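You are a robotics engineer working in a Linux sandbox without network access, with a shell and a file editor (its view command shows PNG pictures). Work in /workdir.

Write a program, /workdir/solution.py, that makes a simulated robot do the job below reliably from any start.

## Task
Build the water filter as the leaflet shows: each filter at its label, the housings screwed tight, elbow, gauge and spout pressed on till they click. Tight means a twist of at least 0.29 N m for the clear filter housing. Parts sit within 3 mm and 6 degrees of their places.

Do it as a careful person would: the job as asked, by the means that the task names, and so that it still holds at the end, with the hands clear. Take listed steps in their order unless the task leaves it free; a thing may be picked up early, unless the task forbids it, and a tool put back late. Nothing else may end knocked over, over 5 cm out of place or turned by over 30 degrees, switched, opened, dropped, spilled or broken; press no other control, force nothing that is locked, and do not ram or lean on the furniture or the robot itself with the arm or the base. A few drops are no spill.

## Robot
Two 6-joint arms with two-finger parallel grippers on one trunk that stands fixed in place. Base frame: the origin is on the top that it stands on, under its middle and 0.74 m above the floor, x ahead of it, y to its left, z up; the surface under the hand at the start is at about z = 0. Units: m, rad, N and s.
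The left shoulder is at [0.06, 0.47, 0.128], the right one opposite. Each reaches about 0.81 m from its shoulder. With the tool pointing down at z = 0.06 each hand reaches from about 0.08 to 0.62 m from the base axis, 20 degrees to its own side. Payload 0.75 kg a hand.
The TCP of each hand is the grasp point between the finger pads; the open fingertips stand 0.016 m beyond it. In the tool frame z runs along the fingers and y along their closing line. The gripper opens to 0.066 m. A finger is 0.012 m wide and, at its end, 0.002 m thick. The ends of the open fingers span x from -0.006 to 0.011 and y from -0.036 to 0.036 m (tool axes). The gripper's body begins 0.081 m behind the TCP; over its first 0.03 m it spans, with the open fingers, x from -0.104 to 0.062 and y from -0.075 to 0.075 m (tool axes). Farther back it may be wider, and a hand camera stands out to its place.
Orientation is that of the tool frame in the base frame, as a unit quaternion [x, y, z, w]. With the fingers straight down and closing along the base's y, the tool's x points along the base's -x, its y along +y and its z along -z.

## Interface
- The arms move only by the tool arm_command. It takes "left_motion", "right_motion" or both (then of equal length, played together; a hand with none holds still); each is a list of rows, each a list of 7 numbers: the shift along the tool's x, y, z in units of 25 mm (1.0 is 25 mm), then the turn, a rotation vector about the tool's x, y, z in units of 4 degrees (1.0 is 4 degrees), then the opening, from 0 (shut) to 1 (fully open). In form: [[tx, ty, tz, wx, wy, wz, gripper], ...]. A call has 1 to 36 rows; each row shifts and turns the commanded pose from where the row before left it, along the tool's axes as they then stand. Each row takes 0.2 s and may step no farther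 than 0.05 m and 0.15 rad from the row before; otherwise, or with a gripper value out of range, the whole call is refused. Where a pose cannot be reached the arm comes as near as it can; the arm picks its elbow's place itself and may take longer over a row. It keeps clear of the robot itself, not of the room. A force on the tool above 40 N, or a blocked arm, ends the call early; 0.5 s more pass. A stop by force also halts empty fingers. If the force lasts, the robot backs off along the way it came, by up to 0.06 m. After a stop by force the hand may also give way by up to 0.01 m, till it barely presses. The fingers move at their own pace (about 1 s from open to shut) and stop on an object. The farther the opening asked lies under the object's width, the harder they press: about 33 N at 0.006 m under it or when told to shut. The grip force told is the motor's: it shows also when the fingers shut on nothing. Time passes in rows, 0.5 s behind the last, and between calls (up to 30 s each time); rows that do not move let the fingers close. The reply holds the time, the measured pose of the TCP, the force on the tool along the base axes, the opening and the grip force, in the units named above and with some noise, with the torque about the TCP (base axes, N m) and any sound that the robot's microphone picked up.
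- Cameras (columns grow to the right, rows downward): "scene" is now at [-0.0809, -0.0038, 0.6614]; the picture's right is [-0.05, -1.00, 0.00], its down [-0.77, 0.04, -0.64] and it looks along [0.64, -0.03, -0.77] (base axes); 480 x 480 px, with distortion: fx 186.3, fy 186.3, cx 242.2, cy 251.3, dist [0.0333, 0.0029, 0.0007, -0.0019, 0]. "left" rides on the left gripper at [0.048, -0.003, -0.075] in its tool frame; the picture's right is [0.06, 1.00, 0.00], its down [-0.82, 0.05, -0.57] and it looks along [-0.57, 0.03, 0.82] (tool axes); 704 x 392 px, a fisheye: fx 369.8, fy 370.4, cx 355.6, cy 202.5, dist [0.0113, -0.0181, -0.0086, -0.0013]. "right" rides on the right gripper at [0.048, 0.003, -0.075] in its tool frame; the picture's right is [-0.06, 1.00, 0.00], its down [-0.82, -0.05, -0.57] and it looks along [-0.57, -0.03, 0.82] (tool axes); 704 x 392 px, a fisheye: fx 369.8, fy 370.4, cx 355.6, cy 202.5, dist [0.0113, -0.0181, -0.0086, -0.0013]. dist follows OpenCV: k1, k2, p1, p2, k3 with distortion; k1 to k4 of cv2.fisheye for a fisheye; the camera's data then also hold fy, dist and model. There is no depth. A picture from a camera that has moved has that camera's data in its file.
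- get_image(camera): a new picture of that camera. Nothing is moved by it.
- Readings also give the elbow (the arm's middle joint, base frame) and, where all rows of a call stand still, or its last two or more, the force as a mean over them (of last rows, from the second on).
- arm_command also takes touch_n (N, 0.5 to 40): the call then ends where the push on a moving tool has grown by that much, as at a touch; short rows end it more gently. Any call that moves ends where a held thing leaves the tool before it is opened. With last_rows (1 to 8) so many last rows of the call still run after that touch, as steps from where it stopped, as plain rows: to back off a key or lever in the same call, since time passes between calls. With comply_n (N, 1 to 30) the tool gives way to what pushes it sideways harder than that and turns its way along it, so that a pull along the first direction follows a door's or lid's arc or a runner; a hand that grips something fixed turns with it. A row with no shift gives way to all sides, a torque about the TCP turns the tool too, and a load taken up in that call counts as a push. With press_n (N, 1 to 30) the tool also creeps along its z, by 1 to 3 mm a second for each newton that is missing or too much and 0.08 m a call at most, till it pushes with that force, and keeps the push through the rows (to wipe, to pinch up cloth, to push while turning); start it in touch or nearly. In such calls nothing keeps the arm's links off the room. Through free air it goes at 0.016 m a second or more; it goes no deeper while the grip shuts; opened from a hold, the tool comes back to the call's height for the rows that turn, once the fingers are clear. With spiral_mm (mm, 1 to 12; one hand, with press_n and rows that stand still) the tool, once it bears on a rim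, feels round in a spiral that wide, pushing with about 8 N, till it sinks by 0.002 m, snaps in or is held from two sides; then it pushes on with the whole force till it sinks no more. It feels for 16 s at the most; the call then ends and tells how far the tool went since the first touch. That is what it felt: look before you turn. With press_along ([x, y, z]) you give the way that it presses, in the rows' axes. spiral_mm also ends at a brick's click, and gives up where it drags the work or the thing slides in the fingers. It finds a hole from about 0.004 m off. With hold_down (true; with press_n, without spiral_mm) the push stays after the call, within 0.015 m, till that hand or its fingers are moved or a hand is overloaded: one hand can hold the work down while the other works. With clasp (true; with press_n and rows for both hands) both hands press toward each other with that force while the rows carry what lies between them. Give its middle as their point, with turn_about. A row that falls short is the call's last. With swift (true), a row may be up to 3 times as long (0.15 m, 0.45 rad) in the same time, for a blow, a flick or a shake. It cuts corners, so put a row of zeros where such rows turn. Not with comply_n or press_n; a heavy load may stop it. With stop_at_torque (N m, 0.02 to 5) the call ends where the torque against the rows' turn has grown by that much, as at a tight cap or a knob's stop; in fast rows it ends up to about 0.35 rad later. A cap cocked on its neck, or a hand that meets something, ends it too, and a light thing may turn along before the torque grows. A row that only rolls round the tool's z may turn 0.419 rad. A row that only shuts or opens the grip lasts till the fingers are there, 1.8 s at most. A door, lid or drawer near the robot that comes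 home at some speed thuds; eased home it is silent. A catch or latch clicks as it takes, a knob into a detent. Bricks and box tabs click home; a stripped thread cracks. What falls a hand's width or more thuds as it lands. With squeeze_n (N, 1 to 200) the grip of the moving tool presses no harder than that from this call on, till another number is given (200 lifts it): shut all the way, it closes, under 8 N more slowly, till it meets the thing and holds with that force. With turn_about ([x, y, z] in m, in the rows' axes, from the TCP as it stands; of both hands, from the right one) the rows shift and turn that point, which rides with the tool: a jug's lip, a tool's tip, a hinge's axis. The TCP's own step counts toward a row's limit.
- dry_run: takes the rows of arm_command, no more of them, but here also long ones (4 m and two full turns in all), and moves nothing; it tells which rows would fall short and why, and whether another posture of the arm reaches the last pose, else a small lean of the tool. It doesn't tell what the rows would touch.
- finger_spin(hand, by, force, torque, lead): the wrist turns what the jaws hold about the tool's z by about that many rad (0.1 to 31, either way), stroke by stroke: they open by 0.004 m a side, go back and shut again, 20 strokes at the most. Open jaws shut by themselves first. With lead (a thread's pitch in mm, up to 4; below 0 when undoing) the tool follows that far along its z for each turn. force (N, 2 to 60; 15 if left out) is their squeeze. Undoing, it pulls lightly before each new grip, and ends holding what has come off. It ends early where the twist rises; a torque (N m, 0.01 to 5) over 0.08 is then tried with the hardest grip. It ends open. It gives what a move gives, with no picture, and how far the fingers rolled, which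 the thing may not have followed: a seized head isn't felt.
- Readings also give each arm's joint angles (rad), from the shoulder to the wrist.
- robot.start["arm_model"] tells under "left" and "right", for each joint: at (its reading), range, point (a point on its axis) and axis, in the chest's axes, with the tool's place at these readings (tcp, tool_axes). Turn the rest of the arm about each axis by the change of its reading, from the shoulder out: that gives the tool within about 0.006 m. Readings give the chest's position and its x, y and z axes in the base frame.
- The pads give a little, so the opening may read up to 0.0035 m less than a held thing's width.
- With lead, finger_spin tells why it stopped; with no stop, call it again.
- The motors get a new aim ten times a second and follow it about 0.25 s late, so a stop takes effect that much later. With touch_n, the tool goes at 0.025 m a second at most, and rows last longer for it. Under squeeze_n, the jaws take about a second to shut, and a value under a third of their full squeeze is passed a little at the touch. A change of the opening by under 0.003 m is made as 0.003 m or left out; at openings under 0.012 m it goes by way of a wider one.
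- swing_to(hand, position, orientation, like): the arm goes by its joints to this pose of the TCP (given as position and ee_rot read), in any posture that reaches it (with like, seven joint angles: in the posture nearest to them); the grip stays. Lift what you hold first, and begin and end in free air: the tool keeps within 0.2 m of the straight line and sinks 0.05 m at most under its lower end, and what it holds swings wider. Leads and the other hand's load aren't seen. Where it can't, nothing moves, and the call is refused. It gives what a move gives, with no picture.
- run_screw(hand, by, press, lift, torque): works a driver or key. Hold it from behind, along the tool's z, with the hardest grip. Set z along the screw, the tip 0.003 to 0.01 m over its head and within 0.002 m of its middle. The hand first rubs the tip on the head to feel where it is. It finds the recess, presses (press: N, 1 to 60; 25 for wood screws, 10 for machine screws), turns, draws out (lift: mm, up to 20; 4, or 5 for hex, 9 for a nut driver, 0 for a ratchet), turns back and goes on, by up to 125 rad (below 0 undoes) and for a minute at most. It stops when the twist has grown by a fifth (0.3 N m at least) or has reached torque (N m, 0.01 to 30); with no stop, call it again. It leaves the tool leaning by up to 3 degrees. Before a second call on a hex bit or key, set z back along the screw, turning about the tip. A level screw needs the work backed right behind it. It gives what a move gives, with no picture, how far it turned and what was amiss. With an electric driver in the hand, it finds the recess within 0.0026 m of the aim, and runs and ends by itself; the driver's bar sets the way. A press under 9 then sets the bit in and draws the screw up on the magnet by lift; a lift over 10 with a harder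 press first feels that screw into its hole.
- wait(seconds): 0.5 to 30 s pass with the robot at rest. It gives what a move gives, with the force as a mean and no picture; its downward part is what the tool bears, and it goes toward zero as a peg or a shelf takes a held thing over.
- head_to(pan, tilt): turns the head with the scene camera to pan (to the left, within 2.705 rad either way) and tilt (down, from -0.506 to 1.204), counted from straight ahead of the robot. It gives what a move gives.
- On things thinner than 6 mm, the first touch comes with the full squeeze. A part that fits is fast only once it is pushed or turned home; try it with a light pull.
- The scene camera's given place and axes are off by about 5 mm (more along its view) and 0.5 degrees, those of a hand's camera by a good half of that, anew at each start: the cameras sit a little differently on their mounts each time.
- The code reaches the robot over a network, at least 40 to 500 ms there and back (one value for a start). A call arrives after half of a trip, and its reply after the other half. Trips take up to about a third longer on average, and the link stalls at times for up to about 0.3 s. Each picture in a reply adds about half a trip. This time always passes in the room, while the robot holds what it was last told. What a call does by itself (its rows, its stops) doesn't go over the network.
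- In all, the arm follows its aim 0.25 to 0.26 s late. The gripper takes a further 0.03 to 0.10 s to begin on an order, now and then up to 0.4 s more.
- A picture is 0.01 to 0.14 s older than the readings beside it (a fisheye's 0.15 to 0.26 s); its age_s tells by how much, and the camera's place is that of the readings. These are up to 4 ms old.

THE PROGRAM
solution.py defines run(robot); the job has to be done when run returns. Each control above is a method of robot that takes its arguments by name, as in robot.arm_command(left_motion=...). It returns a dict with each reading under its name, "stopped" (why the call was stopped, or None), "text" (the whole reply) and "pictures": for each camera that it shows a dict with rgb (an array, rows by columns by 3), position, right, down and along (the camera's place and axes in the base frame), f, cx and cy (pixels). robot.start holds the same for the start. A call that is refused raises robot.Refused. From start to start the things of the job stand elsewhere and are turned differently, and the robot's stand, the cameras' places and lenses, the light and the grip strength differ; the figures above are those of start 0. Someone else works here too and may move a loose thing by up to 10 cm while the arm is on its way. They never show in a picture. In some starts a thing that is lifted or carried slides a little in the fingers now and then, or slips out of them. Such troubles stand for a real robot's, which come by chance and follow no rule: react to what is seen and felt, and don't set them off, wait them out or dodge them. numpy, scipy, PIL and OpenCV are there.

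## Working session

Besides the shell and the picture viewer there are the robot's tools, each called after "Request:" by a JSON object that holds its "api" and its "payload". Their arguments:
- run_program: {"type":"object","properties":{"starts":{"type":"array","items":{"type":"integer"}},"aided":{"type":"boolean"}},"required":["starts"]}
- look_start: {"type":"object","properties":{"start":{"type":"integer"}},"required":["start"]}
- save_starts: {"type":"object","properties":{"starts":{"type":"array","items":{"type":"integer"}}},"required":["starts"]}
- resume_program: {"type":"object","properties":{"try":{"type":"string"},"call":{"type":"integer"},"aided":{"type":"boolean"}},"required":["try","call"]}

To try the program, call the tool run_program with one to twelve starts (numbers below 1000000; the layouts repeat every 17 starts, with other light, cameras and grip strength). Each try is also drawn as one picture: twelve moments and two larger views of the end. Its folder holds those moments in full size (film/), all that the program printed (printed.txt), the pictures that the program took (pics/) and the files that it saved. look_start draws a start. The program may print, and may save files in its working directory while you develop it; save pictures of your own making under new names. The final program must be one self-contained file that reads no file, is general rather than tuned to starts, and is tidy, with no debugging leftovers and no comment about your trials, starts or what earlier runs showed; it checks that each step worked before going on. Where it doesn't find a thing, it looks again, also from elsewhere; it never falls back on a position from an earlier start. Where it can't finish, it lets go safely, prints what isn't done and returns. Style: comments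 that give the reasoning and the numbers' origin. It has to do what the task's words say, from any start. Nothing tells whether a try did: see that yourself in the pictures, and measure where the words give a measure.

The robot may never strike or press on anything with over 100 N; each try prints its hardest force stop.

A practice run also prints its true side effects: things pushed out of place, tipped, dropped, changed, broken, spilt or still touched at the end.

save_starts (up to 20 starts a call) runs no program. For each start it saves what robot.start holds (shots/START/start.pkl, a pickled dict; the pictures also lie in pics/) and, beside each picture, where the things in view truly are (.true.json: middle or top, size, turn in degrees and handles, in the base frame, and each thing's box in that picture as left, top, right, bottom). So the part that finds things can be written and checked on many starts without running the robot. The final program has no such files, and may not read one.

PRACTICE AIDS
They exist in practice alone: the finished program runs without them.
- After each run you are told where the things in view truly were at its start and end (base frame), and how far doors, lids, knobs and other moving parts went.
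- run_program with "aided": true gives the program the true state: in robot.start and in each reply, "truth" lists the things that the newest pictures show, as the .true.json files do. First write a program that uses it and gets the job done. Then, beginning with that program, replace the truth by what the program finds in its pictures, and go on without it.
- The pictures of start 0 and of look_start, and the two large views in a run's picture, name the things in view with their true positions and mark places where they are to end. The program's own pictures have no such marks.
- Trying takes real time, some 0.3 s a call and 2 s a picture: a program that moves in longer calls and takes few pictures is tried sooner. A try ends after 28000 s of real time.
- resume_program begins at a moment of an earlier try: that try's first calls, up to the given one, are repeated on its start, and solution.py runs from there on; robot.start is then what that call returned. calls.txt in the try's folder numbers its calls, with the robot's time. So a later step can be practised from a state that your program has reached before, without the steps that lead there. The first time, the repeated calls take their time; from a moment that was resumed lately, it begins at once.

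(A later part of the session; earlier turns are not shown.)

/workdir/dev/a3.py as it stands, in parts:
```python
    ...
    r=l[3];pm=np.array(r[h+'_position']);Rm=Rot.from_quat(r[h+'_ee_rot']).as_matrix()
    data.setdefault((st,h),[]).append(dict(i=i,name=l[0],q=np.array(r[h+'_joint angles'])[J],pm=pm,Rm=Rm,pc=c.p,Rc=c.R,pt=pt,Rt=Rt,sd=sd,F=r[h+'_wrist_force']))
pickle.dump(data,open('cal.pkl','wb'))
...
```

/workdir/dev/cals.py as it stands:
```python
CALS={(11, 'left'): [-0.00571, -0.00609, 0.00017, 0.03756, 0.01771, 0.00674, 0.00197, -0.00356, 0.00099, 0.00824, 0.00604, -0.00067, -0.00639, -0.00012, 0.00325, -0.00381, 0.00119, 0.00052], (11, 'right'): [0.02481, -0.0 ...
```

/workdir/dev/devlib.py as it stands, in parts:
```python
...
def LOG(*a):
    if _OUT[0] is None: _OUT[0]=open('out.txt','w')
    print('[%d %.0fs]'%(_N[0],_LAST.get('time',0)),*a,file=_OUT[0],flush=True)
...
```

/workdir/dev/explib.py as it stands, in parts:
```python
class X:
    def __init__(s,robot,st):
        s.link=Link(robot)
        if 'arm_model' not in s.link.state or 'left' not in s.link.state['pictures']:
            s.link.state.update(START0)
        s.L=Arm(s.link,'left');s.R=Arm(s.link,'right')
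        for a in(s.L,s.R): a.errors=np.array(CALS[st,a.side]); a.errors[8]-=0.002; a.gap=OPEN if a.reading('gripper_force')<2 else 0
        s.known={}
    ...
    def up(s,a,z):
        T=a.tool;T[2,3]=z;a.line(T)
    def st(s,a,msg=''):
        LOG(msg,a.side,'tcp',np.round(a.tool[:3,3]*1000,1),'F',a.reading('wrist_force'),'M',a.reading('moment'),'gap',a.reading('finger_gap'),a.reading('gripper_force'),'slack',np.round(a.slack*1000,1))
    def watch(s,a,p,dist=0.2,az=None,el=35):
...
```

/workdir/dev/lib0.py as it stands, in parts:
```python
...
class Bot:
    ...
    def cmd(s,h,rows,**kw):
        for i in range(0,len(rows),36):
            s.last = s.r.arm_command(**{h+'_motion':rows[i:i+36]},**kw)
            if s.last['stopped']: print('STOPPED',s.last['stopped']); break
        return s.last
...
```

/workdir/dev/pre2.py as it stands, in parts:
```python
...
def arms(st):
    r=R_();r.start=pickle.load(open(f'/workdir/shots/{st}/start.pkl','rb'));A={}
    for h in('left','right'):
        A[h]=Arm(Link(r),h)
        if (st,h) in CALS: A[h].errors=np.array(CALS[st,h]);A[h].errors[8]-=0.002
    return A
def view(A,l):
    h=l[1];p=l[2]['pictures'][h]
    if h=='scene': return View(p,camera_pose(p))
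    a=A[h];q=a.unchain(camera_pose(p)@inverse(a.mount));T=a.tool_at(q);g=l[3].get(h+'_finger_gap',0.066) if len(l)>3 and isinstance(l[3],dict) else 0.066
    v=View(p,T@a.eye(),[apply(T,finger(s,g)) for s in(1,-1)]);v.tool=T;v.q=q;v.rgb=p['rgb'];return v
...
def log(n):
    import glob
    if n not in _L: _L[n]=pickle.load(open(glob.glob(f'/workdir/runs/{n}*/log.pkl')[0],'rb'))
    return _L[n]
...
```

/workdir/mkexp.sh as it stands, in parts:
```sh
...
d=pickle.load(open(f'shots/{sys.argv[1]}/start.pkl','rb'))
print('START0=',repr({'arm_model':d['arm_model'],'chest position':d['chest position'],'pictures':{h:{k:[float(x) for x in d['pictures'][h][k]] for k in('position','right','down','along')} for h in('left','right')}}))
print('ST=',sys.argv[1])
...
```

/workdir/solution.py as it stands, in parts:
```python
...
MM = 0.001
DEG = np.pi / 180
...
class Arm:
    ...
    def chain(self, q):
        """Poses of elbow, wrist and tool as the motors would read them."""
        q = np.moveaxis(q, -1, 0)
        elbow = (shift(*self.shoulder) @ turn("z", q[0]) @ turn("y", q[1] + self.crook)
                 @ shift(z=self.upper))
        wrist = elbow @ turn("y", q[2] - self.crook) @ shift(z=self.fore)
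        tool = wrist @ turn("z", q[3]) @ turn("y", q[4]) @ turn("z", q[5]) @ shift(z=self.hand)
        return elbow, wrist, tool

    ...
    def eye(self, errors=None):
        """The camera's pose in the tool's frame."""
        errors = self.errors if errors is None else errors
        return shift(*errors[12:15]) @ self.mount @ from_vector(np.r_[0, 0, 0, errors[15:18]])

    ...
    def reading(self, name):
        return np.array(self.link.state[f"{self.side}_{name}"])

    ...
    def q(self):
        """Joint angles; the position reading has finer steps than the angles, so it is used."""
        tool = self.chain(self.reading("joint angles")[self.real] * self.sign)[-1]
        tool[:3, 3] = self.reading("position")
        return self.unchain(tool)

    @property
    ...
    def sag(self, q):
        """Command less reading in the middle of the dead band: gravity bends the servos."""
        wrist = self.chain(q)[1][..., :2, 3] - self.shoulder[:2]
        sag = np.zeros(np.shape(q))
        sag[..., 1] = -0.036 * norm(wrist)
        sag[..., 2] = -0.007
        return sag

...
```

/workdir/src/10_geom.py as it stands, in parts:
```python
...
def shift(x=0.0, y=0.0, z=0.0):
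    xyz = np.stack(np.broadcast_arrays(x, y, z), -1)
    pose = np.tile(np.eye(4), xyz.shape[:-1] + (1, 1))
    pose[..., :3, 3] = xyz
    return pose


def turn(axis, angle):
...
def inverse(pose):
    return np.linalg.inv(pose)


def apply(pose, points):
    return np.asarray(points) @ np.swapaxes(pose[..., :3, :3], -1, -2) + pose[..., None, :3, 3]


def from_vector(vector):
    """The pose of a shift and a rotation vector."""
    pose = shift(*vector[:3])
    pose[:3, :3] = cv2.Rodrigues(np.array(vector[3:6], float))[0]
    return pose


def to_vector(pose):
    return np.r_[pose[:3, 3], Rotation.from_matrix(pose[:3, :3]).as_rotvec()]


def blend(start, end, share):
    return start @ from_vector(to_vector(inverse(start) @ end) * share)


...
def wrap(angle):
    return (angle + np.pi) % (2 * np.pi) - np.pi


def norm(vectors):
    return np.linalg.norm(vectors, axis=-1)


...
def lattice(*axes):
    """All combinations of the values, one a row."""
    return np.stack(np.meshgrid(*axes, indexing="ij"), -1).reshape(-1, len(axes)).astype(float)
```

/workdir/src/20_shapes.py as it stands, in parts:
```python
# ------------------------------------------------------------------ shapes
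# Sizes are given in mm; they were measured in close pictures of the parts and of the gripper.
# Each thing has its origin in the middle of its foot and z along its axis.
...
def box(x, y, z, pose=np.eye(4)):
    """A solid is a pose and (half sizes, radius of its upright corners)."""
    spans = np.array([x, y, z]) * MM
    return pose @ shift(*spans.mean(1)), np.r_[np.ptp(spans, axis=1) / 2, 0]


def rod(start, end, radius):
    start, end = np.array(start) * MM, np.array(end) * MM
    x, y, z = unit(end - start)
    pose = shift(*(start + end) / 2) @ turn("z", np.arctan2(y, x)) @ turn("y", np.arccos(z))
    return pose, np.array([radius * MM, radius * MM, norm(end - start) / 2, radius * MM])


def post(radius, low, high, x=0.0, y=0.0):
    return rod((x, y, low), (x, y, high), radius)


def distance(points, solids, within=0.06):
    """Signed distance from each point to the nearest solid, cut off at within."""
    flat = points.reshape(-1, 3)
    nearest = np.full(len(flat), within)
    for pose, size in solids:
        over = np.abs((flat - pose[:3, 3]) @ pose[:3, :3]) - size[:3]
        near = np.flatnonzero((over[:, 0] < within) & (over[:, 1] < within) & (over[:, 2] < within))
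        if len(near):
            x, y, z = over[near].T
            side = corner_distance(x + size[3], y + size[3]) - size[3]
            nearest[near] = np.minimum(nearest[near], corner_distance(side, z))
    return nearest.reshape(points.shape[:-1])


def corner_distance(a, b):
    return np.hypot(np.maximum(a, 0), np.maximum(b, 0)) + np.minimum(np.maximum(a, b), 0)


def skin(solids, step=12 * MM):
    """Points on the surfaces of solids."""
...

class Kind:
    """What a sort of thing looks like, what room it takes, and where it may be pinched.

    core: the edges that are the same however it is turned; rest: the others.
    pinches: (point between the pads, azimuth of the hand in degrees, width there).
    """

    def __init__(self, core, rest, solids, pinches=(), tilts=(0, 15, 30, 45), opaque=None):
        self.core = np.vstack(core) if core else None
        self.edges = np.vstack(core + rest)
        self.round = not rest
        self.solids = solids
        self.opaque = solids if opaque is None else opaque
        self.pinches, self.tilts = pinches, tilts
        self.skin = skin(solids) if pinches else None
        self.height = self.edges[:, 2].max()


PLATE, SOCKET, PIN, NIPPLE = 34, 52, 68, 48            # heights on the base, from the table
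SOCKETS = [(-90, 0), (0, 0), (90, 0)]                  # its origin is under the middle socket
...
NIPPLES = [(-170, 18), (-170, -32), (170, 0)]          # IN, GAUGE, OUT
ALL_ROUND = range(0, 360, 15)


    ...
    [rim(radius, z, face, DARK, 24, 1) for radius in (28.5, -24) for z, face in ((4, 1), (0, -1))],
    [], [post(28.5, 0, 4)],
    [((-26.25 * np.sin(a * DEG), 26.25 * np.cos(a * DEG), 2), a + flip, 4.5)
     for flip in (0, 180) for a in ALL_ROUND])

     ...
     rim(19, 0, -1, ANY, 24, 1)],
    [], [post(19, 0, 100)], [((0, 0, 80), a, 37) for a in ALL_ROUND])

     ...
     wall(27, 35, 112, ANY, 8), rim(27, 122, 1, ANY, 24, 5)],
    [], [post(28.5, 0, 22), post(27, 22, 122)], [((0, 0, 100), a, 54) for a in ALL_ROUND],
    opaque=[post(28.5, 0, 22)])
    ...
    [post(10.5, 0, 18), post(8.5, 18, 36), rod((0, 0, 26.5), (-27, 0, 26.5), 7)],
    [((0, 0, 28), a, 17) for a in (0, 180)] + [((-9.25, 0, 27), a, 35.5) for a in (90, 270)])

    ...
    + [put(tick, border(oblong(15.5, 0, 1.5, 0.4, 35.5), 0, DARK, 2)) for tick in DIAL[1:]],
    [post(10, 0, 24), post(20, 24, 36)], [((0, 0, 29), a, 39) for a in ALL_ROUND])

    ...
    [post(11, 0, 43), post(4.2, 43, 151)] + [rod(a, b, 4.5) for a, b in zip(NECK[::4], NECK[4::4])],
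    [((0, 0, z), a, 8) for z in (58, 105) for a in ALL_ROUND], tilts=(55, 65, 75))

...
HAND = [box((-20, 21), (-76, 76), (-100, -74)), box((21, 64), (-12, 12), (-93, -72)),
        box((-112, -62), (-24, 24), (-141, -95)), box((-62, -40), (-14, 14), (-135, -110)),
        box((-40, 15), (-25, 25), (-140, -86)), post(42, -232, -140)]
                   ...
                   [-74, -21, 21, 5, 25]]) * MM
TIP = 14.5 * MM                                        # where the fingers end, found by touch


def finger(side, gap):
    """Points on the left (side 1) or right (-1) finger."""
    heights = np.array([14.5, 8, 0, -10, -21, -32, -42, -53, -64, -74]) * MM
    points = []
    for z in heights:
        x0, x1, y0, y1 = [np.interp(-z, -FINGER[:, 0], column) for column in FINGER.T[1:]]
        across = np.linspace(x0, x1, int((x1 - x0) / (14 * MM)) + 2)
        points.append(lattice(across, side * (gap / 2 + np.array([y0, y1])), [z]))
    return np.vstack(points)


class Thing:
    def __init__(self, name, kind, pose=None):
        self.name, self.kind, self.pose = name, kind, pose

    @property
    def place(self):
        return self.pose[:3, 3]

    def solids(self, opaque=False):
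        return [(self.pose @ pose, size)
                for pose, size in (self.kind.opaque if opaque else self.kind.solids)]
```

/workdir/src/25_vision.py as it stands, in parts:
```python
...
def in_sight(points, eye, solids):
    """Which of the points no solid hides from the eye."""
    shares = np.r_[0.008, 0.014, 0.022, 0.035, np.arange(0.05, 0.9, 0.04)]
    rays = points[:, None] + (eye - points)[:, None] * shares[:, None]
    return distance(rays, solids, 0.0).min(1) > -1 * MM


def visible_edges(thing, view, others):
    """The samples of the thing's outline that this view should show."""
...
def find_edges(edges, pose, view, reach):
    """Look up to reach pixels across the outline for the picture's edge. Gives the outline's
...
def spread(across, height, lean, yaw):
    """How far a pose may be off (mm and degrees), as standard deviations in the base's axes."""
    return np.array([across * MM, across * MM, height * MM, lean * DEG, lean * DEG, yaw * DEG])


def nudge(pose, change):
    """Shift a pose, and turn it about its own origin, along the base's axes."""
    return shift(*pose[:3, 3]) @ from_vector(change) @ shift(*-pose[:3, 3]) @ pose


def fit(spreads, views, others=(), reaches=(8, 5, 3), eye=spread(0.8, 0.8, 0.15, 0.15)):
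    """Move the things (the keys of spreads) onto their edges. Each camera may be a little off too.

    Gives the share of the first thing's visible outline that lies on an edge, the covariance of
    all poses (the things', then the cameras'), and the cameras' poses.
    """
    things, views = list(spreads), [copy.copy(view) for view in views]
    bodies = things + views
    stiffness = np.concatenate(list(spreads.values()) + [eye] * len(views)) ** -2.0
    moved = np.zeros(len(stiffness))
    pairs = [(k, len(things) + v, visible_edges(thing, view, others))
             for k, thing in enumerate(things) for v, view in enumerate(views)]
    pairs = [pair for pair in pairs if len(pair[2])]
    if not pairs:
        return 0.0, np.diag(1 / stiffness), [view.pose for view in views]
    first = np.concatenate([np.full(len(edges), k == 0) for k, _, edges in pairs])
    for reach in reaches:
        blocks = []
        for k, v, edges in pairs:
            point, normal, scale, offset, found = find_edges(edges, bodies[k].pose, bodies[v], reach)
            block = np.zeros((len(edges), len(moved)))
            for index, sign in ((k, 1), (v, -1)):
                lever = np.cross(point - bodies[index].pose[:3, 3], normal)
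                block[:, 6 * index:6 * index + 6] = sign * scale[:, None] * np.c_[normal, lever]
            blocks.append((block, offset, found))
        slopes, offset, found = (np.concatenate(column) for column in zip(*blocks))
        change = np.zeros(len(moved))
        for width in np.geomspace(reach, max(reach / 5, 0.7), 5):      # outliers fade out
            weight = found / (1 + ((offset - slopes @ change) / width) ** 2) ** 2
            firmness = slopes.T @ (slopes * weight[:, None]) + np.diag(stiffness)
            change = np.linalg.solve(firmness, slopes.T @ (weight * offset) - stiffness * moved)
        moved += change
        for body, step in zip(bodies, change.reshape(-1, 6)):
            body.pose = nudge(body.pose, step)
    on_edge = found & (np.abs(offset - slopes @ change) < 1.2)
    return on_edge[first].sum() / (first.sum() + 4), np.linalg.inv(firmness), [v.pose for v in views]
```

```bash
cd /workdir && cp -r src src_old && python3 - <<'E'
import re
s=open('src/20_shapes.py').read()
a=s.index('def distance(');b=s.index('def corner_distance')
s=s[:a]+'''def distance(points, solids, within=0.06):
    """Signed distance from each point to the nearest solid, cut off at within."""
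    flat = np.ascontiguousarray(points.reshape(-1, 3).T)
    nearest = np.full(flat.shape[1], within)
    if solids and len(nearest):
        poses, sizes = (np.array(column) for column in zip(*solids))
        extent = (np.abs(poses[:, :3, :3]) @ sizes[:, :3, None])[..., 0] + within
        close = (poses[:, :3, 3] + extent > flat.min(1)) & (poses[:, :3, 3] - extent < flat.max(1))
        for pose, size in zip(inverse(poses[close.all(1)]), sizes[close.all(1)]):
            over = np.abs(pose[:3, :3] @ flat + pose[:3, 3:]) - size[:3, None]
            near = np.flatnonzero(over.max(0) < within)
            x, y, z = over[:, near]
            side = corner_distance(x + size[3], y + size[3]) - size[3]
            nearest[near] = np.minimum(nearest[near], corner_distance(side, z))
    return nearest.reshape(points.shape[:-1])


'''+s[b:]
a=s.index('class Kind:');b=s.index('PLATE, SOCKET')
s=s[:a]+'''TIP = 14.5 * MM                                        # where the fingers end, found by touch
PAD = np.array([2.5, 0, 11]) * MM                      # the middle of the pads' ends
AZIMUTH_STEP = 15 * DEG
AROUND = turn("z", np.arange(24) * AZIMUTH_STEP)


def pinch(point, azimuth, tilt, pad=PAD):
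    """The tool's pose with its pads at a point (mm), leaning back from the vertical (degrees)."""
    return (shift(*np.multiply(point, MM)) @ turn("z", azimuth * DEG)
            @ turn("y", np.pi - tilt * DEG) @ shift(*-np.array(pad)))


class Kind:
    """What a sort of thing looks like, what room it takes, and how it may be gripped.

    core: the edges that are the same however it is turned; rest: the others.
    pinches: (point between the pads, azimuth of the hand, width there). With any_side,
    each of them holds just as well when it is turned about the thing's axis.
    """

    def __init__(self, core, rest, solids, pinches=(), tilts=(0, 15, 30, 45), any_side=True,
                 opaque=None):
        self.core = np.vstack(core) if core else None
        self.edges = np.vstack(core + rest)
        self.round, self.any_side = not rest, any_side
        self.solids = solids
        self.opaque = solids if opaque is None else opaque
        self.height = self.edges[:, 2].max()
        if pinches:
            self.skin = skin(solids)
            self.grips = np.array([pinch(point, azimuth, tilt)
                                   for point, azimuth, _ in pinches for tilt in tilts])
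            self.widths = np.repeat([width * MM for _, _, width in pinches], len(tilts))
            # No corner of a fingertip may reach more than 1 mm below the thing's foot.
            lowest = apply(self.grips, [[8 * MM, 0, TIP]])[:, 0, 2]
            self.grips[:, 2, 3] += np.maximum(-1 * MM - lowest, 0)


'''+s[b:]
s=s.replace('ALL_ROUND = range(0, 360, 15)\n','')
s=s.replace('''    [], [post(28.5, 0, 4)],
    [((-26.25 * np.sin(a * DEG), 26.25 * np.cos(a * DEG), 2), a + flip, 4.5)
     for flip in (0, 180) for a in ALL_ROUND])''','''    [], [post(28.5, 0, 4)], [((0, y, 2), 0, 4.5) for y in (-26.25, 26.25)], opaque=[])''')
s=s.replace('[((0, 0, 80), a, 37) for a in ALL_ROUND]','[((0, 0, 80), 0, 37)]')
s=s.replace('[((0, 0, 100), a, 54) for a in ALL_ROUND]','[((-2.5, 0, 100), 0, 54)]')
s=s.replace('[((-9.25, 0, 27), a, 35.5) for a in (90, 270)])','[((-9.25, 0, 27), a, 35.5) for a in (90, 270)],\n    any_side=False)')
s=s.replace('[((0, 0, 29), a, 39) for a in ALL_ROUND]','[((0, 0, 29), 0, 38.5)]')
s=s.replace('[((0, 0, z), a, 8) for z in (58, 105) for a in ALL_ROUND]','[((0, 0, z), 0, 8) for z in (58, 105)]')
s=s.replace('TIP = 14.5 * MM                                        # where the fingers end, found by touch\n\n\ndef finger','\n\ndef finger')
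open('src/20_shapes.py','w').write(s)

s=open('src/25_vision.py').read()
s=s.replace('''    rays = points[:, None] + (eye - points)[:, None] * shares[:, None]
    return distance(rays, solids, 0.0).min(1) > -1 * MM''','''    rays = points[..., None, :] + (eye - points)[..., None, :] * shares[:, None]
    return distance(rays, solids, 0.0).min(-1) > -1 * MM''')
s=s.replace('''def fit(spreads, views, others=(), reaches=(8, 5, 3), eye=spread(0.8, 0.8, 0.15, 0.15)):
    """Move the things (the keys of spreads) onto their edges. Each camera may be a little off too.
''','''def fit(spreads, views, others=(), reaches=(8, 5, 3)):
    """Move the things (the keys of spreads) onto their edges. The first camera is taken as
    right; the others may be off by what the calibration leaves.
''')
s=s.replace('''    stiffness = np.concatenate(list(spreads.values()) + [eye] * len(views)) ** -2.0
''','''    eyes = [spread(0.01, 0.01, 0.001, 0.001)] + [spread(1.5, 1.5, 0.2, 0.2)] * (len(views) - 1)
    stiffness = np.concatenate(list(spreads.values()) + eyes) ** -2.0
''')
open('src/25_vision.py','w').write(s)
E
cat > src/30_arm.py <<'E'
# ------------------------------------------------------------------ arms

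OPEN = 0.066
ROW_UNITS = np.repeat([25 * MM, 4 * DEG], 3)
HAND_SKIN = np.vstack([skin(HAND[:2], 14 * MM), skin(HAND[2:], 24 * MM)])


class Trouble(Exception):
    """Something didn't go as planned; the step is tried again from how things then stand."""


class Link:
    """The robot, with its latest readings and a count of the clicks that it has heard."""

    def __init__(self, robot):
        self.robot = robot
        self.state = dict(robot.start)
        self.clicks = 0

    def call(self, name, **arguments):
        try:
            reply = getattr(self.robot, name)(**arguments)
        except self.robot.Refused as refusal:
            raise Trouble(f"a call was refused: {refusal}") from refusal
        self.state.update(reply)
        self.clicks += any(line.startswith("heard") and ("snap" in line or "click" in line)
                           for line in reply["text"].splitlines())
        return reply


def camera_pose(picture):
    pose = shift(*picture["position"])
    axes = np.array([picture["right"], picture["down"], picture["along"]]).T
    pose[:3, :3] = Rotation.from_matrix(axes).as_matrix()
    return pose


class Arm:
    """One arm: its kinematics, their calibration, the room it takes and its basic moves.

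    Joints: waist, shoulder, elbow, forearm roll, wrist pitch, wrist roll, the rolls counted
    as on the right arm. Poses given to and by an Arm are true ones, not the motors' readings.
    errors: 6 joint offsets, the shoulder's shift and turn, the camera's shift and turn.
    """

    STIFFNESS = np.array([65, 215, 410, 52, 75, 9.0])  # N m / rad, measured against a fixed grip
    STRAIGHTEST = 0.25                                 # rad; a straighter elbow is ill-defined

    def __init__(self, link, side):
        self.link, self.side = link, side
        model = link.state["arm_model"][side]
        real = [0, 1, 3, 4, 5, 6]                      # the third joint listed cannot move
        points = np.array(model["point"]) + link.state["chest position"]
        way = model["axis"][0][2]
        self.real, self.sign = real, np.array([way, 1, 1, way, 1, way])
        self.limits = np.array(model["range"])[real] + [0.05, -0.05]
        self.limits[3:5] = [-2.4, 2.4], [0.3, 2.1]     # well away from where the wrist flips
        self.shoulder = points[1]
        self.upper = norm(points[3] - points[1])
        self.fore = norm(points[5] - points[3])
        self.hand = norm(np.array(model["tcp"]) - model["point"][5])
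        waist = way * model["at"][0]
        out = (points[3] - points[1]) @ [np.cos(waist), np.sin(waist), 0]
        self.crook = np.arctan2(out, points[3, 2] - points[1, 2]) - model["at"][1]
        tool = self.chain(np.array(model["at"])[real] * self.sign)[-1]
        self.mount = inverse(tool) @ camera_pose(link.state["pictures"][side])
        self.errors = np.zeros(18)
        self.gap = OPEN                                # as commanded
        self.slack = np.zeros(6)                       # command less reading less sag
        self.held, self.hold, self.grip = None, None, None   # what, its pose in the tool, how

    # ---- kinematics

    def chain(self, q):
        """Poses of elbow, wrist and tool as the motors would read them."""
        q = np.moveaxis(q, -1, 0)
        elbow = (shift(*self.shoulder) @ turn("z", q[0]) @ turn("y", q[1] + self.crook)
                 @ shift(z=self.upper))
        wrist = elbow @ turn("y", q[2] - self.crook) @ shift(z=self.fore)
        tool = wrist @ turn("z", q[3]) @ turn("y", q[4]) @ turn("z", q[5]) @ shift(z=self.hand)
        return elbow, wrist, tool

    def unchain(self, tool, tuck=False):
        """Inverse of chain, elbow up. Out of reach gives NaN, or with tuck the pose drawn in."""
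        x, y, z = np.moveaxis(tool[..., :3, 3] - self.hand * tool[..., :3, 2] - self.shoulder, -1, 0)
        squares, product = self.upper ** 2 + self.fore ** 2, 2 * self.upper * self.fore
        longest = np.sqrt(squares + product * np.cos(self.STRAIGHTEST))
        span = np.sqrt(x * x + y * y + z * z)
        span = np.where(span < longest, span, longest if tuck else np.nan)
        bend = np.arccos(np.maximum((span ** 2 - squares) / product, -1))
        waist = np.arctan2(y, x)
        lean = (np.arccos(np.minimum(z / span, 1))
                - np.arctan2(self.fore * np.sin(bend), self.upper + self.fore * np.cos(bend)))
        rest = turn("y", -lean - bend) @ turn("z", -waist) @ tool
        return np.stack([waist, lean - self.crook, bend + self.crook,
                         np.arctan2(rest[..., 1, 2], rest[..., 0, 2]),
                         np.arccos(np.clip(rest[..., 2, 2], -1, 1)),
                         np.arctan2(rest[..., 2, 1], -rest[..., 2, 0])], -1)

    def root(self):
        return shift(*self.shoulder) @ from_vector(self.errors[6:12]) @ shift(*-self.shoulder)

    def tool_at(self, q):
        return self.root() @ self.chain(q + self.errors[:6])[-1]

    def eye(self):
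        """The camera's pose in the tool's frame."""
        return shift(*self.errors[12:15]) @ self.mount @ from_vector(np.r_[0, 0, 0, self.errors[15:]])

    def joints_for(self, tool, tuck=False):
        """Joint readings that put the tool there; NaN where the arm can't do it."""
        q = self.unchain(inverse(self.root()) @ tool, tuck) - self.errors[:6]
        allowed = ((q > self.limits[:, 0]) & (q < self.limits[:, 1])).all(-1, keepdims=True)
        return np.where(allowed, q, np.nan)

    # ---- readings

    def reading(self, name):
        return np.array(self.link.state[f"{self.side}_{name}"])

    @property
    def q(self):
        """Joint angles; the position reading has finer steps than the angles, so it is used."""
        tool = self.chain(self.reading("joint angles")[self.real] * self.sign)[-1]
        tool[:3, 3] = self.reading("position")
        q = self.unchain(tool)
        return self.reading("joint angles")[self.real] * self.sign if np.isnan(q).any() else q

    @property
    def tool(self):
        return self.tool_at(self.q)

    # ---- the room it takes

    def bones(self, q):
        """Shoulder, elbow and wrist points."""
        elbow, wrist, _ = (self.root() @ pose for pose in self.chain(q + self.errors[:6]))
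        return self.shoulder + 0 * elbow[..., :3, 3], elbow[..., :3, 3], wrist[..., :3, 3]

    def solids(self, q=None):
        q = self.q if q is None else q
        tool, (shoulder, elbow, wrist) = self.tool_at(q), np.array(self.bones(q)) / MM
        half = self.reading("finger_gap") / 2 / MM
        fingers = [box(x, side * (half + np.array(y)), z) for side in (1, -1) for x, y, z in
                   (((-10, 14), (0, 9), (-10, 14)), ((-25, 27), (3, 23), (-74, -10)))]
        return ([(tool @ pose, size) for pose, size in HAND + fingers]
                + [rod(shoulder, elbow, 50), rod(elbow, wrist, 40)])

    def clearance(self, q, solids, gap=None, load=True):
        """Least distance from arm, hand and load to the solids, for each joint vector."""
        gap = self.reading("finger_gap") if gap is None else gap
        points = np.vstack([finger(1, gap), finger(-1, gap), HAND_SKIN])
        allowance = 5 * MM * (points[:, 2] > 0)        # fingertips are meant to come close
        if load and self.held:
            points = np.vstack([points, apply(self.hold, self.held.kind.skin)])
            allowance = np.pad(allowance, (0, len(points) - len(allowance)))
        shoulder, elbow, wrist = self.bones(q)
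        links = np.concatenate([np.linspace(shoulder, elbow, 8, axis=-2),
                                np.linspace(elbow, wrist, 10, axis=-2)], -2)
        return np.minimum((distance(apply(self.tool_at(q), points), solids, 0.04) + allowance).min(-1),
                          distance(links, solids, 0.08).min(-1) - 0.04)

    # ---- moves

    def sag(self, q):
        """Command less reading in the middle of the dead band: gravity bends the servos."""
        sag = np.zeros(np.shape(q))
        sag[..., 1] = -0.036 * norm(self.chain(q)[1][..., :2, 3] - self.shoulder[:2])
        sag[..., 2] = -0.007
        return sag

    def dead_band(self):
        """How far a joint's command must lead before friction lets it move (rad): a little
        under what small steps to and fro show, so as never to overshoot."""
        return np.array([0.002, -0.72 * self.sag(self.q)[1], 0.005, 0.0023, 0.0026, 0.0024])

    def bearing_down(self, q, point, force):
        """The command with which the arm at q pushes straight down at a point."""
        moved = self.tool_at(q + 1e-5 * np.eye(6)) @ inverse(self.tool_at(q))
        sinking = (point[2] - apply(moved, [point])[:, 0, 2]) / 1e-5
        return q + [0, 0.01, 0.002, 0, 0, 0] + force * sinking / self.STIFFNESS

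    def send(self, rows, **options):
        """Run rows; gives why they were stopped, or None."""
        rows = [[*map(float, row), self.gap / OPEN] for row in rows]
        for first in range(0, len(rows), 36):
            stopped = self.link.call("arm_command", **{self.side + "_motion": rows[first:first + 36]},
                                     **options)["stopped"]
            if stopped:
                self.slack = np.zeros(6)
                break
        if self.held:
            self.held.pose = self.tool @ self.hold
        if stopped and "stop_at_torque" not in options:
            raise Trouble(f"the {self.side} arm was stopped: {stopped}")
        return stopped

    def play(self, aims, rest=0, **options):
        """One row for each joint vector in aims, then rows at rest."""
        aims = np.vstack([self.q + self.slack, aims])
        if np.isnan(aims).any():
            raise Trouble(f"out of the {self.side} arm's reach")
        poses = self.chain(aims + self.sag(aims))[-1]
        rows = [np.round(to_vector(step) / ROW_UNITS, 6) for step in inverse(poses[:-1]) @ poses[1:]]
        stopped = self.send(rows + [np.zeros(6)] * rest, **options)
        if not stopped:
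            self.slack = aims[-1] - self.q
        return stopped

    def follow(self, path, rest=0):
        """Run through joint vectors in free air, leading each joint by its dead band. Gives
        what the joints fell short beyond it; the next move makes that up."""
        band, slack, aims = self.dead_band(), self.slack, []
        steps = np.diff(np.vstack([self.q, path]), axis=0)
        for q, step in zip(path, steps):
            slack = np.clip(slack + band * step / 0.001, -band, band)
            aims.append(q + slack)
        self.play(aims, rest)
        shortfall = self.slack
        self.slack = np.where(np.abs(steps[-1]) > 0.01, slack, np.clip(shortfall, -band, band))
        return shortfall - self.slack

    def line(self, tool, step=15 * MM, rest=0):
        """Straight move of the tool, so far a row; it is drawn in where the reach ends."""
        start = self.tool
        way = to_vector(inverse(start) @ tool)
        count = int(max(norm(way[:3]) / step, norm(way[3:]) / 0.1)) + 1
        poses = np.array([blend(start, tool, (k + 1) / count) for k in range(count)])
        return self.follow(self.unchain(inverse(self.root()) @ poses, True) - self.errors[:6], rest)

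    def creep(self, tool, point=PAD, across=1 * MM, height=1.2 * MM, step=None):
        """Correct until a point of the tool's frame is where that pose puts it, sinking by at
        most step between corrections. Gives how far above that something held it up, else 0."""
        goal, preload, owed = apply(tool, [point])[0], 0, 0
        for _ in range(10):
            miss = apply(self.tool, [point])[0] - goal
            LOG("    creep", miss / MM, self.reading("wrist_force"))  #DEV
            if abs(miss[2]) < height and norm(miss[:2]) < across:
                return 0
            if owed > 4 * MM:                          # about 8 N at the arm's 2 N/mm
                self.slack = self.slack + preload
                self.play([self.q + self.slack - preload])
                return miss[2]
            sink = min(miss[2], step or np.inf)
            shortfall = self.line(shift(z=miss[2] - sink) @ tool, 4 * MM)
            sunk = goal[2] + miss[2] - apply(self.tool, [point])[0, 2]
            stuck = sink > height and sunk < 0.4 * sink
            preload, owed = (preload + shortfall, owed + sink - sunk) if stuck else (0, 0)
        return 0

    def jaws(self, gap, **options):
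        self.gap = gap
        self.send([np.zeros(6)], **options)
        return float(self.reading("finger_gap"))


E
```

```text
(no output)
```

```bash
cd /workdir && python3 - <<'E'
s=open('src/30_arm.py').read()
s=s.replace('''    STRAIGHTEST = 0.25                                 # rad; a straighter elbow is ill-defined
''','')
s=s.replace('''        self.limits = np.array(model["range"])[real] + [0.05, -0.05]
        self.limits[3:5] = [-2.4, 2.4], [0.3, 2.1]     # well away from where the wrist flips
''','''        self.ends = np.array(model["range"])[real] + [0.02, -0.02]
''')
s=s.replace('''        tool = self.chain(np.array(model["at"])''','''        # Plans keep short of the joints' ends, of a straight elbow and of where the wrist flips.
        self.limits = self.ends + [0.08, -0.08]
        self.limits[2:5] = [self.crook + 0.28, 2.6], [-2.4, 2.4], [0.3, 2.1]
        tool = self.chain(np.array(model["at"])''')
a=s.index('    def unchain');b=s.index('        waist = np.arctan2(y, x)')
s=s[:a]+'''    def unchain(self, tool, least_bend=0.0):
        """Inverse of chain, elbow up. A pose out of reach is drawn in at the same height."""
        x, y, z = np.moveaxis(tool[..., :3, 3] - self.hand * tool[..., :3, 2] - self.shoulder, -1, 0)
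        squares, product = self.upper ** 2 + self.fore ** 2, 2 * self.upper * self.fore
        bend = np.arccos(np.clip((x * x + y * y + z * z - squares) / product, -1, np.cos(least_bend)))
        span = np.sqrt(squares + product * np.cos(bend))
'''+s[b:]
a=s.index('    def joints_for');b=s.index('    # ---- readings')
s=s[:a]+'''    def joints_near(self, tool):
        """Joint readings that put the tool as near to that pose as it comes."""
        return np.clip(self.unchain(inverse(self.root()) @ tool, 0.18) - self.errors[:6], *self.ends.T)

    def joints_for(self, tool):
        """Joint readings that put the tool there; NaN where no plan should count on it."""
        q = self.joints_near(tool)
        allowed = ((q > self.limits[:, 0]) & (q < self.limits[:, 1])).all(-1, keepdims=True)
        return np.where(allowed, q, np.nan)

'''+s[b:]
s=s.replace('''        q = self.unchain(tool)
        return self.reading("joint angles")[self.real] * self.sign if np.isnan(q).any() else q
''','''        return self.unchain(tool)
''')
s=s.replace('self.follow(self.unchain(inverse(self.root()) @ poses, True) - self.errors[:6], rest)','self.follow(self.joints_near(poses), rest)')
open('src/30_arm.py','w').write(s)

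s=open('src/25_vision.py').read()
a=s.index('def nudge(')
s=s[:a]+'''def nudge(pose, change):
    """Shift a pose, and turn it about its own origin, along the base's axes."""
    change = np.asarray(change)
    moved = shift(*np.moveaxis(pose[:3, 3] + change[..., :3], -1, 0))
    moved[..., :3, :3] = Rotation.from_rotvec(change[..., 3:]).as_matrix() @ pose[:3, :3]
    return moved


def fit(thing, loose, views, others=(), reaches=(6, 4, 3), eye=spread(0.4, 0.4, 0.05, 0.05)):
    """Move a thing onto its edges, as far as loose allows. The first camera is taken as right;
    the others may be off by eye.

    Gives the share of the visible outline that lies on an edge, the pose's covariance, and the
    cameras' poses.
    """
    views = [copy.copy(view) for view in views]
    bodies = [thing] + views
    stiffness = np.concatenate([loose, eye / 1000] + [eye] * (len(views) - 1)) ** -2.0
    moved = np.zeros(len(stiffness))
    sights = [(v, visible_edges(thing, view, others)) for v, view in enumerate(views, 1)]
    sights = [sight for sight in sights if len(sight[1])]
    if not sights:
        return 0.0, np.diag(loose ** 2), [view.pose for view in views]
    for reach in reaches:
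        blocks = []
        for v, edges in sights:
            point, normal, scale, offset, found = find_edges(edges, thing.pose, bodies[v], reach)
            block = np.zeros((len(edges), len(moved)))
            for index, sign in ((0, 1), (v, -1)):
                lever = np.cross(point - bodies[index].pose[:3, 3], normal)
                block[:, 6 * index:6 * index + 6] = sign * scale[:, None] * np.c_[normal, lever]
            blocks.append((block, offset, found))
        slopes, offset, found = (np.concatenate(column) for column in zip(*blocks))
        change = np.zeros(len(moved))
        for width in np.geomspace(reach, max(reach / 5, 0.7), 5):      # outliers fade out
            weight = found / (1 + ((offset - slopes @ change) / width) ** 2) ** 2
            firmness = slopes.T @ (slopes * weight[:, None]) + np.diag(stiffness)
            change = np.linalg.solve(firmness, slopes.T @ (weight * offset) - stiffness * moved)
        moved += change
        for body, step in zip(bodies, change.reshape(-1, 6)):
            body.pose = nudge(body.pose, step)
    on_edge = found & (np.abs(offset - slopes @ change) < 1.2)
    return on_edge.sum() / (len(on_edge) + 4), inverse(firmness)[:6, :6], [v.pose for v in views]


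'''
open('src/25_vision.py','w').write(s)
E
cat > src/40_room.py <<'E'
# ------------------------------------------------------------------ ways through the room
# Choices are made by cost: about 1 for a mild drawback, infinite for the impossible.

# The table, the wall behind it, and the scene camera's pole with its foot.
FURNITURE = [box((-200, 750), (-900, 900), (-100, 0)), box((745, 900), (-900, 900), (0, 900)),
             post(62, 0, 35), post(28, 0, 700)]
TALLEST = 200                                          # mm: the spout in its tray
AIM = 22 * DEG                                         # from the tool's z, just over the fingertips


class Room:
    """What is known to stand where, and how the arms get about between it."""

    def __init__(self, robot):
        self.link = Link(robot)
        self.arms = [Arm(self.link, side) for side in ("left", "right")]
        self.things = []
        self.unseen = [box((150, 750), (-600, 600), (0, TALLEST))]    # taken as full till looked at
        self.chance = np.random.default_rng(0)
        self.whim = 0.0                                # noise on all costs, so that retries differ

    def other(self, arm):
        return self.arms[arm is self.arms[0]]

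    def solids(self, *without):
        held = [arm.held for arm in self.arms]
        return FURNITURE + self.unseen + [
            solid for thing in self.things if thing.pose is not None
            and thing not in without and thing not in held for solid in thing.solids()]

    def effort(self, arm, q):
        """The cost of postures: a long way there, a twisted or straight wrist, a straight elbow."""
        cost = (0.2 * np.abs(q - arm.q).max(-1) + 0.4 * np.abs(q[..., 3])
                + 3 * np.maximum(0.6 - q[..., 4], 0) + 4 * np.maximum(0.6 + arm.crook - q[..., 2], 0)
                + self.whim * self.chance.random(q.shape[:-1]))
        unfolded = norm((arm.bones(q)[2] - arm.shoulder)[..., :2]) > 0.15
        return np.where(unfolded, cost, np.inf)

    def crowd(self, cost, arm, postures, solids, gap=None, least=4 * MM, ample=15 * MM):
        """Add to each cost what the tightest of its postures costs."""
        room = np.where(np.isfinite(cost), ample, 0)
        for q in postures:
            room[np.isnan(q[..., 0])] = 0
            left = room > least
            if left.any():
                room[left] = np.minimum(room[left], arm.clearance(q[left], solids, gap, load=False))
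        return np.where(room > least, cost + 3 * ((ample - room) / (ample - least)) ** 2, np.inf)

    def route(self, arm, goal):
        """Rows of joint angles: straight up, across as low as is clear, straight down."""
        other = self.other(arm)
        solids = self.solids() + other.solids() + (other.held.solids() if other.held else [])
        ends = arm.tool_at(np.array([arm.q, goal]))
        for height in np.arange(ends[:, 2, 3].min(), 0.43, 0.035):
            up, down = (arm.joints_near(shift(z=np.linspace(0, rise, int(rise / 0.012) + 2)) @ end)
                        for end, rise in zip(ends, np.maximum(height - ends[:, 2, 3], 0)))
            count = int(np.abs(up[-1] - down[-1]) @ [40, 30, 25, 12, 12, 6]) + 2
            path = np.vstack([up, np.linspace(up[-1], down[-1], count), down[::-1]])
            room = arm.clearance(path, solids, max(arm.gap, arm.reading("finger_gap")))
            # Going straight up or down is exact, so 3 mm will do there, or what the end leaves.
            needed = np.repeat([min(3 * MM, room[0] - MM), 15 * MM, min(3 * MM, room[-1] - MM)],
                               [len(up), count, len(down)])
            if (room >= needed).all() and np.abs(np.diff(path, axis=0)).max() < 0.4:
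                return self.pace(arm, path, room)
        return None

    @staticmethod
    def pace(arm, path, room):
        """Cut a path into rows: within a row's limits, and the shorter the less room there is."""
        tools = arm.tool_at(path)
        steps = np.array([to_vector(step) for step in inverse(tools[:-1]) @ tools[1:]])
        speed = np.clip(np.minimum(room[:-1], room[1:]) / 0.03, 0.35, 1)
        rows = np.max([norm(steps[:, :3]) / 0.038 / speed, norm(steps[:, 3:]) / 0.125,
                       np.abs(np.diff(path, axis=0)).max(1) / 0.16], 0)
        rows = np.r_[0, np.cumsum(rows + 1e-9)]
        ticks = np.linspace(0, rows[-1], int(rows[-1]) + 2)[1:]
        return np.transpose([np.interp(ticks, rows, joint) for joint in path.T])

    def go(self, arm, goal, rest=2):
        """Move to a posture; the rest at the end outlasts the age of the next picture."""
        path = self.route(arm, goal)
        if path is None:
            self.park(self.other(arm))
            path = self.route(arm, goal)
        self.travel(arm, path, rest)

    @staticmethod
    def travel(arm, path, rest):
        if path is None:
            raise Trouble(f"no clear way for the {arm.side} arm")
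        arm.follow(path, rest)
        if norm((arm.tool - arm.tool_at(path[-1]))[:3, 3]) > 0.02:
            raise Trouble(f"the {arm.side} arm fell short")

    def park(self, arm):
        """Straight ahead of its shoulder and over everything, out of the scene camera's way."""
        goal = arm.joints_near(pinch((300, arm.shoulder[1] / MM, 280), 0, 0))
        if np.abs(goal - arm.q).max() > 0.1:
            self.travel(arm, self.route(arm, goal), 0)

    def make_room(self, arm, postures):
        if arm.clearance(np.array(postures), self.other(arm).solids(), OPEN).min() < 20 * MM:
            self.park(self.other(arm))

    def face(self, arm, marks, span, elevation, azimuth=None, subject=None, coming=()):
        """Point a hand's camera at some marks, from as near to the given span and direction
        (degrees) as can be, clear of the solids that are coming. Gives whether it could."""
        choices = lattice(range(0, 360, 20), (20, 32, 44, 56, 68, 78), (1, 1.25, 1.6))
        around, down, farther = choices.T
        eyes = (shift(*np.mean(marks, 0)) @ turn("z", around * DEG) @ turn("y", (90 + down) * DEG)
                @ shift(z=-span * farther))
        q = arm.joints_for(eyes @ turn("y", AIM) @ shift(*-arm.eye()[:3, 3]))
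        cost = self.effort(arm, q) + 5 * (farther - 1) + np.abs(down - elevation) / 15
        if azimuth is not None:
            cost += np.abs(wrap((around - azimuth) * DEG)) / (25 * DEG)
        cost = self.crowd(cost, arm, [q], self.solids(), OPEN, 16 * MM, 30 * MM)
        cost = self.crowd(cost, arm, [q], list(coming), OPEN, 28 * MM, 39 * MM)
        left = np.argsort(cost)[:60]
        sight = in_sight(np.array(marks), eyes[left, None, :3, 3], self.solids(subject)[
            len(FURNITURE + self.unseen):] + list(coming))
        cost = cost[left] + 10 * (1 - sight.mean(1))
        if not np.isfinite(cost.min()):
            return False
        best = left[cost.argmin()]
        LOG("  face", arm.side, choices[best], "cost %.1f sight %.1f" % (cost.min(), sight.mean(1)[cost.argmin()]))  #DEV
        if not in_sight(np.array(marks), eyes[best, :3, 3], self.other(arm).solids()).all():
            self.park(self.other(arm))
        arm.gap = OPEN
        self.go(arm, q[best])
        return True


E
python3 - <<'E'
exec(open('/workdir/dev/pre2.py').read())
import glob
for n in('003','004','005_start6','005_start11','005_start15'):
    try: L=log(n)
    except Exception as e: print(n,e);continue
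    print(n,len(L),[(i,l[0],l[1]) for i,l in enumerate(L) if l[1]=='scene'],[ (l[0],l[1]) for l in L[:8]], [len(l) for l in L[:2]])
E
```

```text
003 7 [(6, '', 'scene')] [('', 'left'), ('', 'left'), ('', 'left'), ('', 'left'), ('', 'left'), ('', 'left'), ('', 'scene')] [4, 4]
004 16 [] [('', 'left'), ('', 'left'), ('', 'left'), ('', 'left'), ('', 'left'), ('', 'left'), ('', 'left'), ('', 'right')] [4, 4]
005_start6 83 [(0, '', 'scene')] [('', 'scene'), ('', 'left'), ('', 'left'), ('', 'left'), ('', 'left'), ('', 'left'), ('', 'left'), ('', 'left')] [4, 4]
005_start11 83 [(0, '', 'scene')] [('', 'scene'), ('', 'left'), ('', 'left'), ('', 'left'), ('', 'left'), ('', 'left'), ('', 'left'), ('', 'left')] [4, 4]
005_start15 83 [(0, '', 'scene')] [('', 'scene'), ('', 'left'), ('', 'left'), ('', 'left'), ('', 'left'), ('', 'left'), ('', 'left'), ('', 'left')] [4, 4]
```

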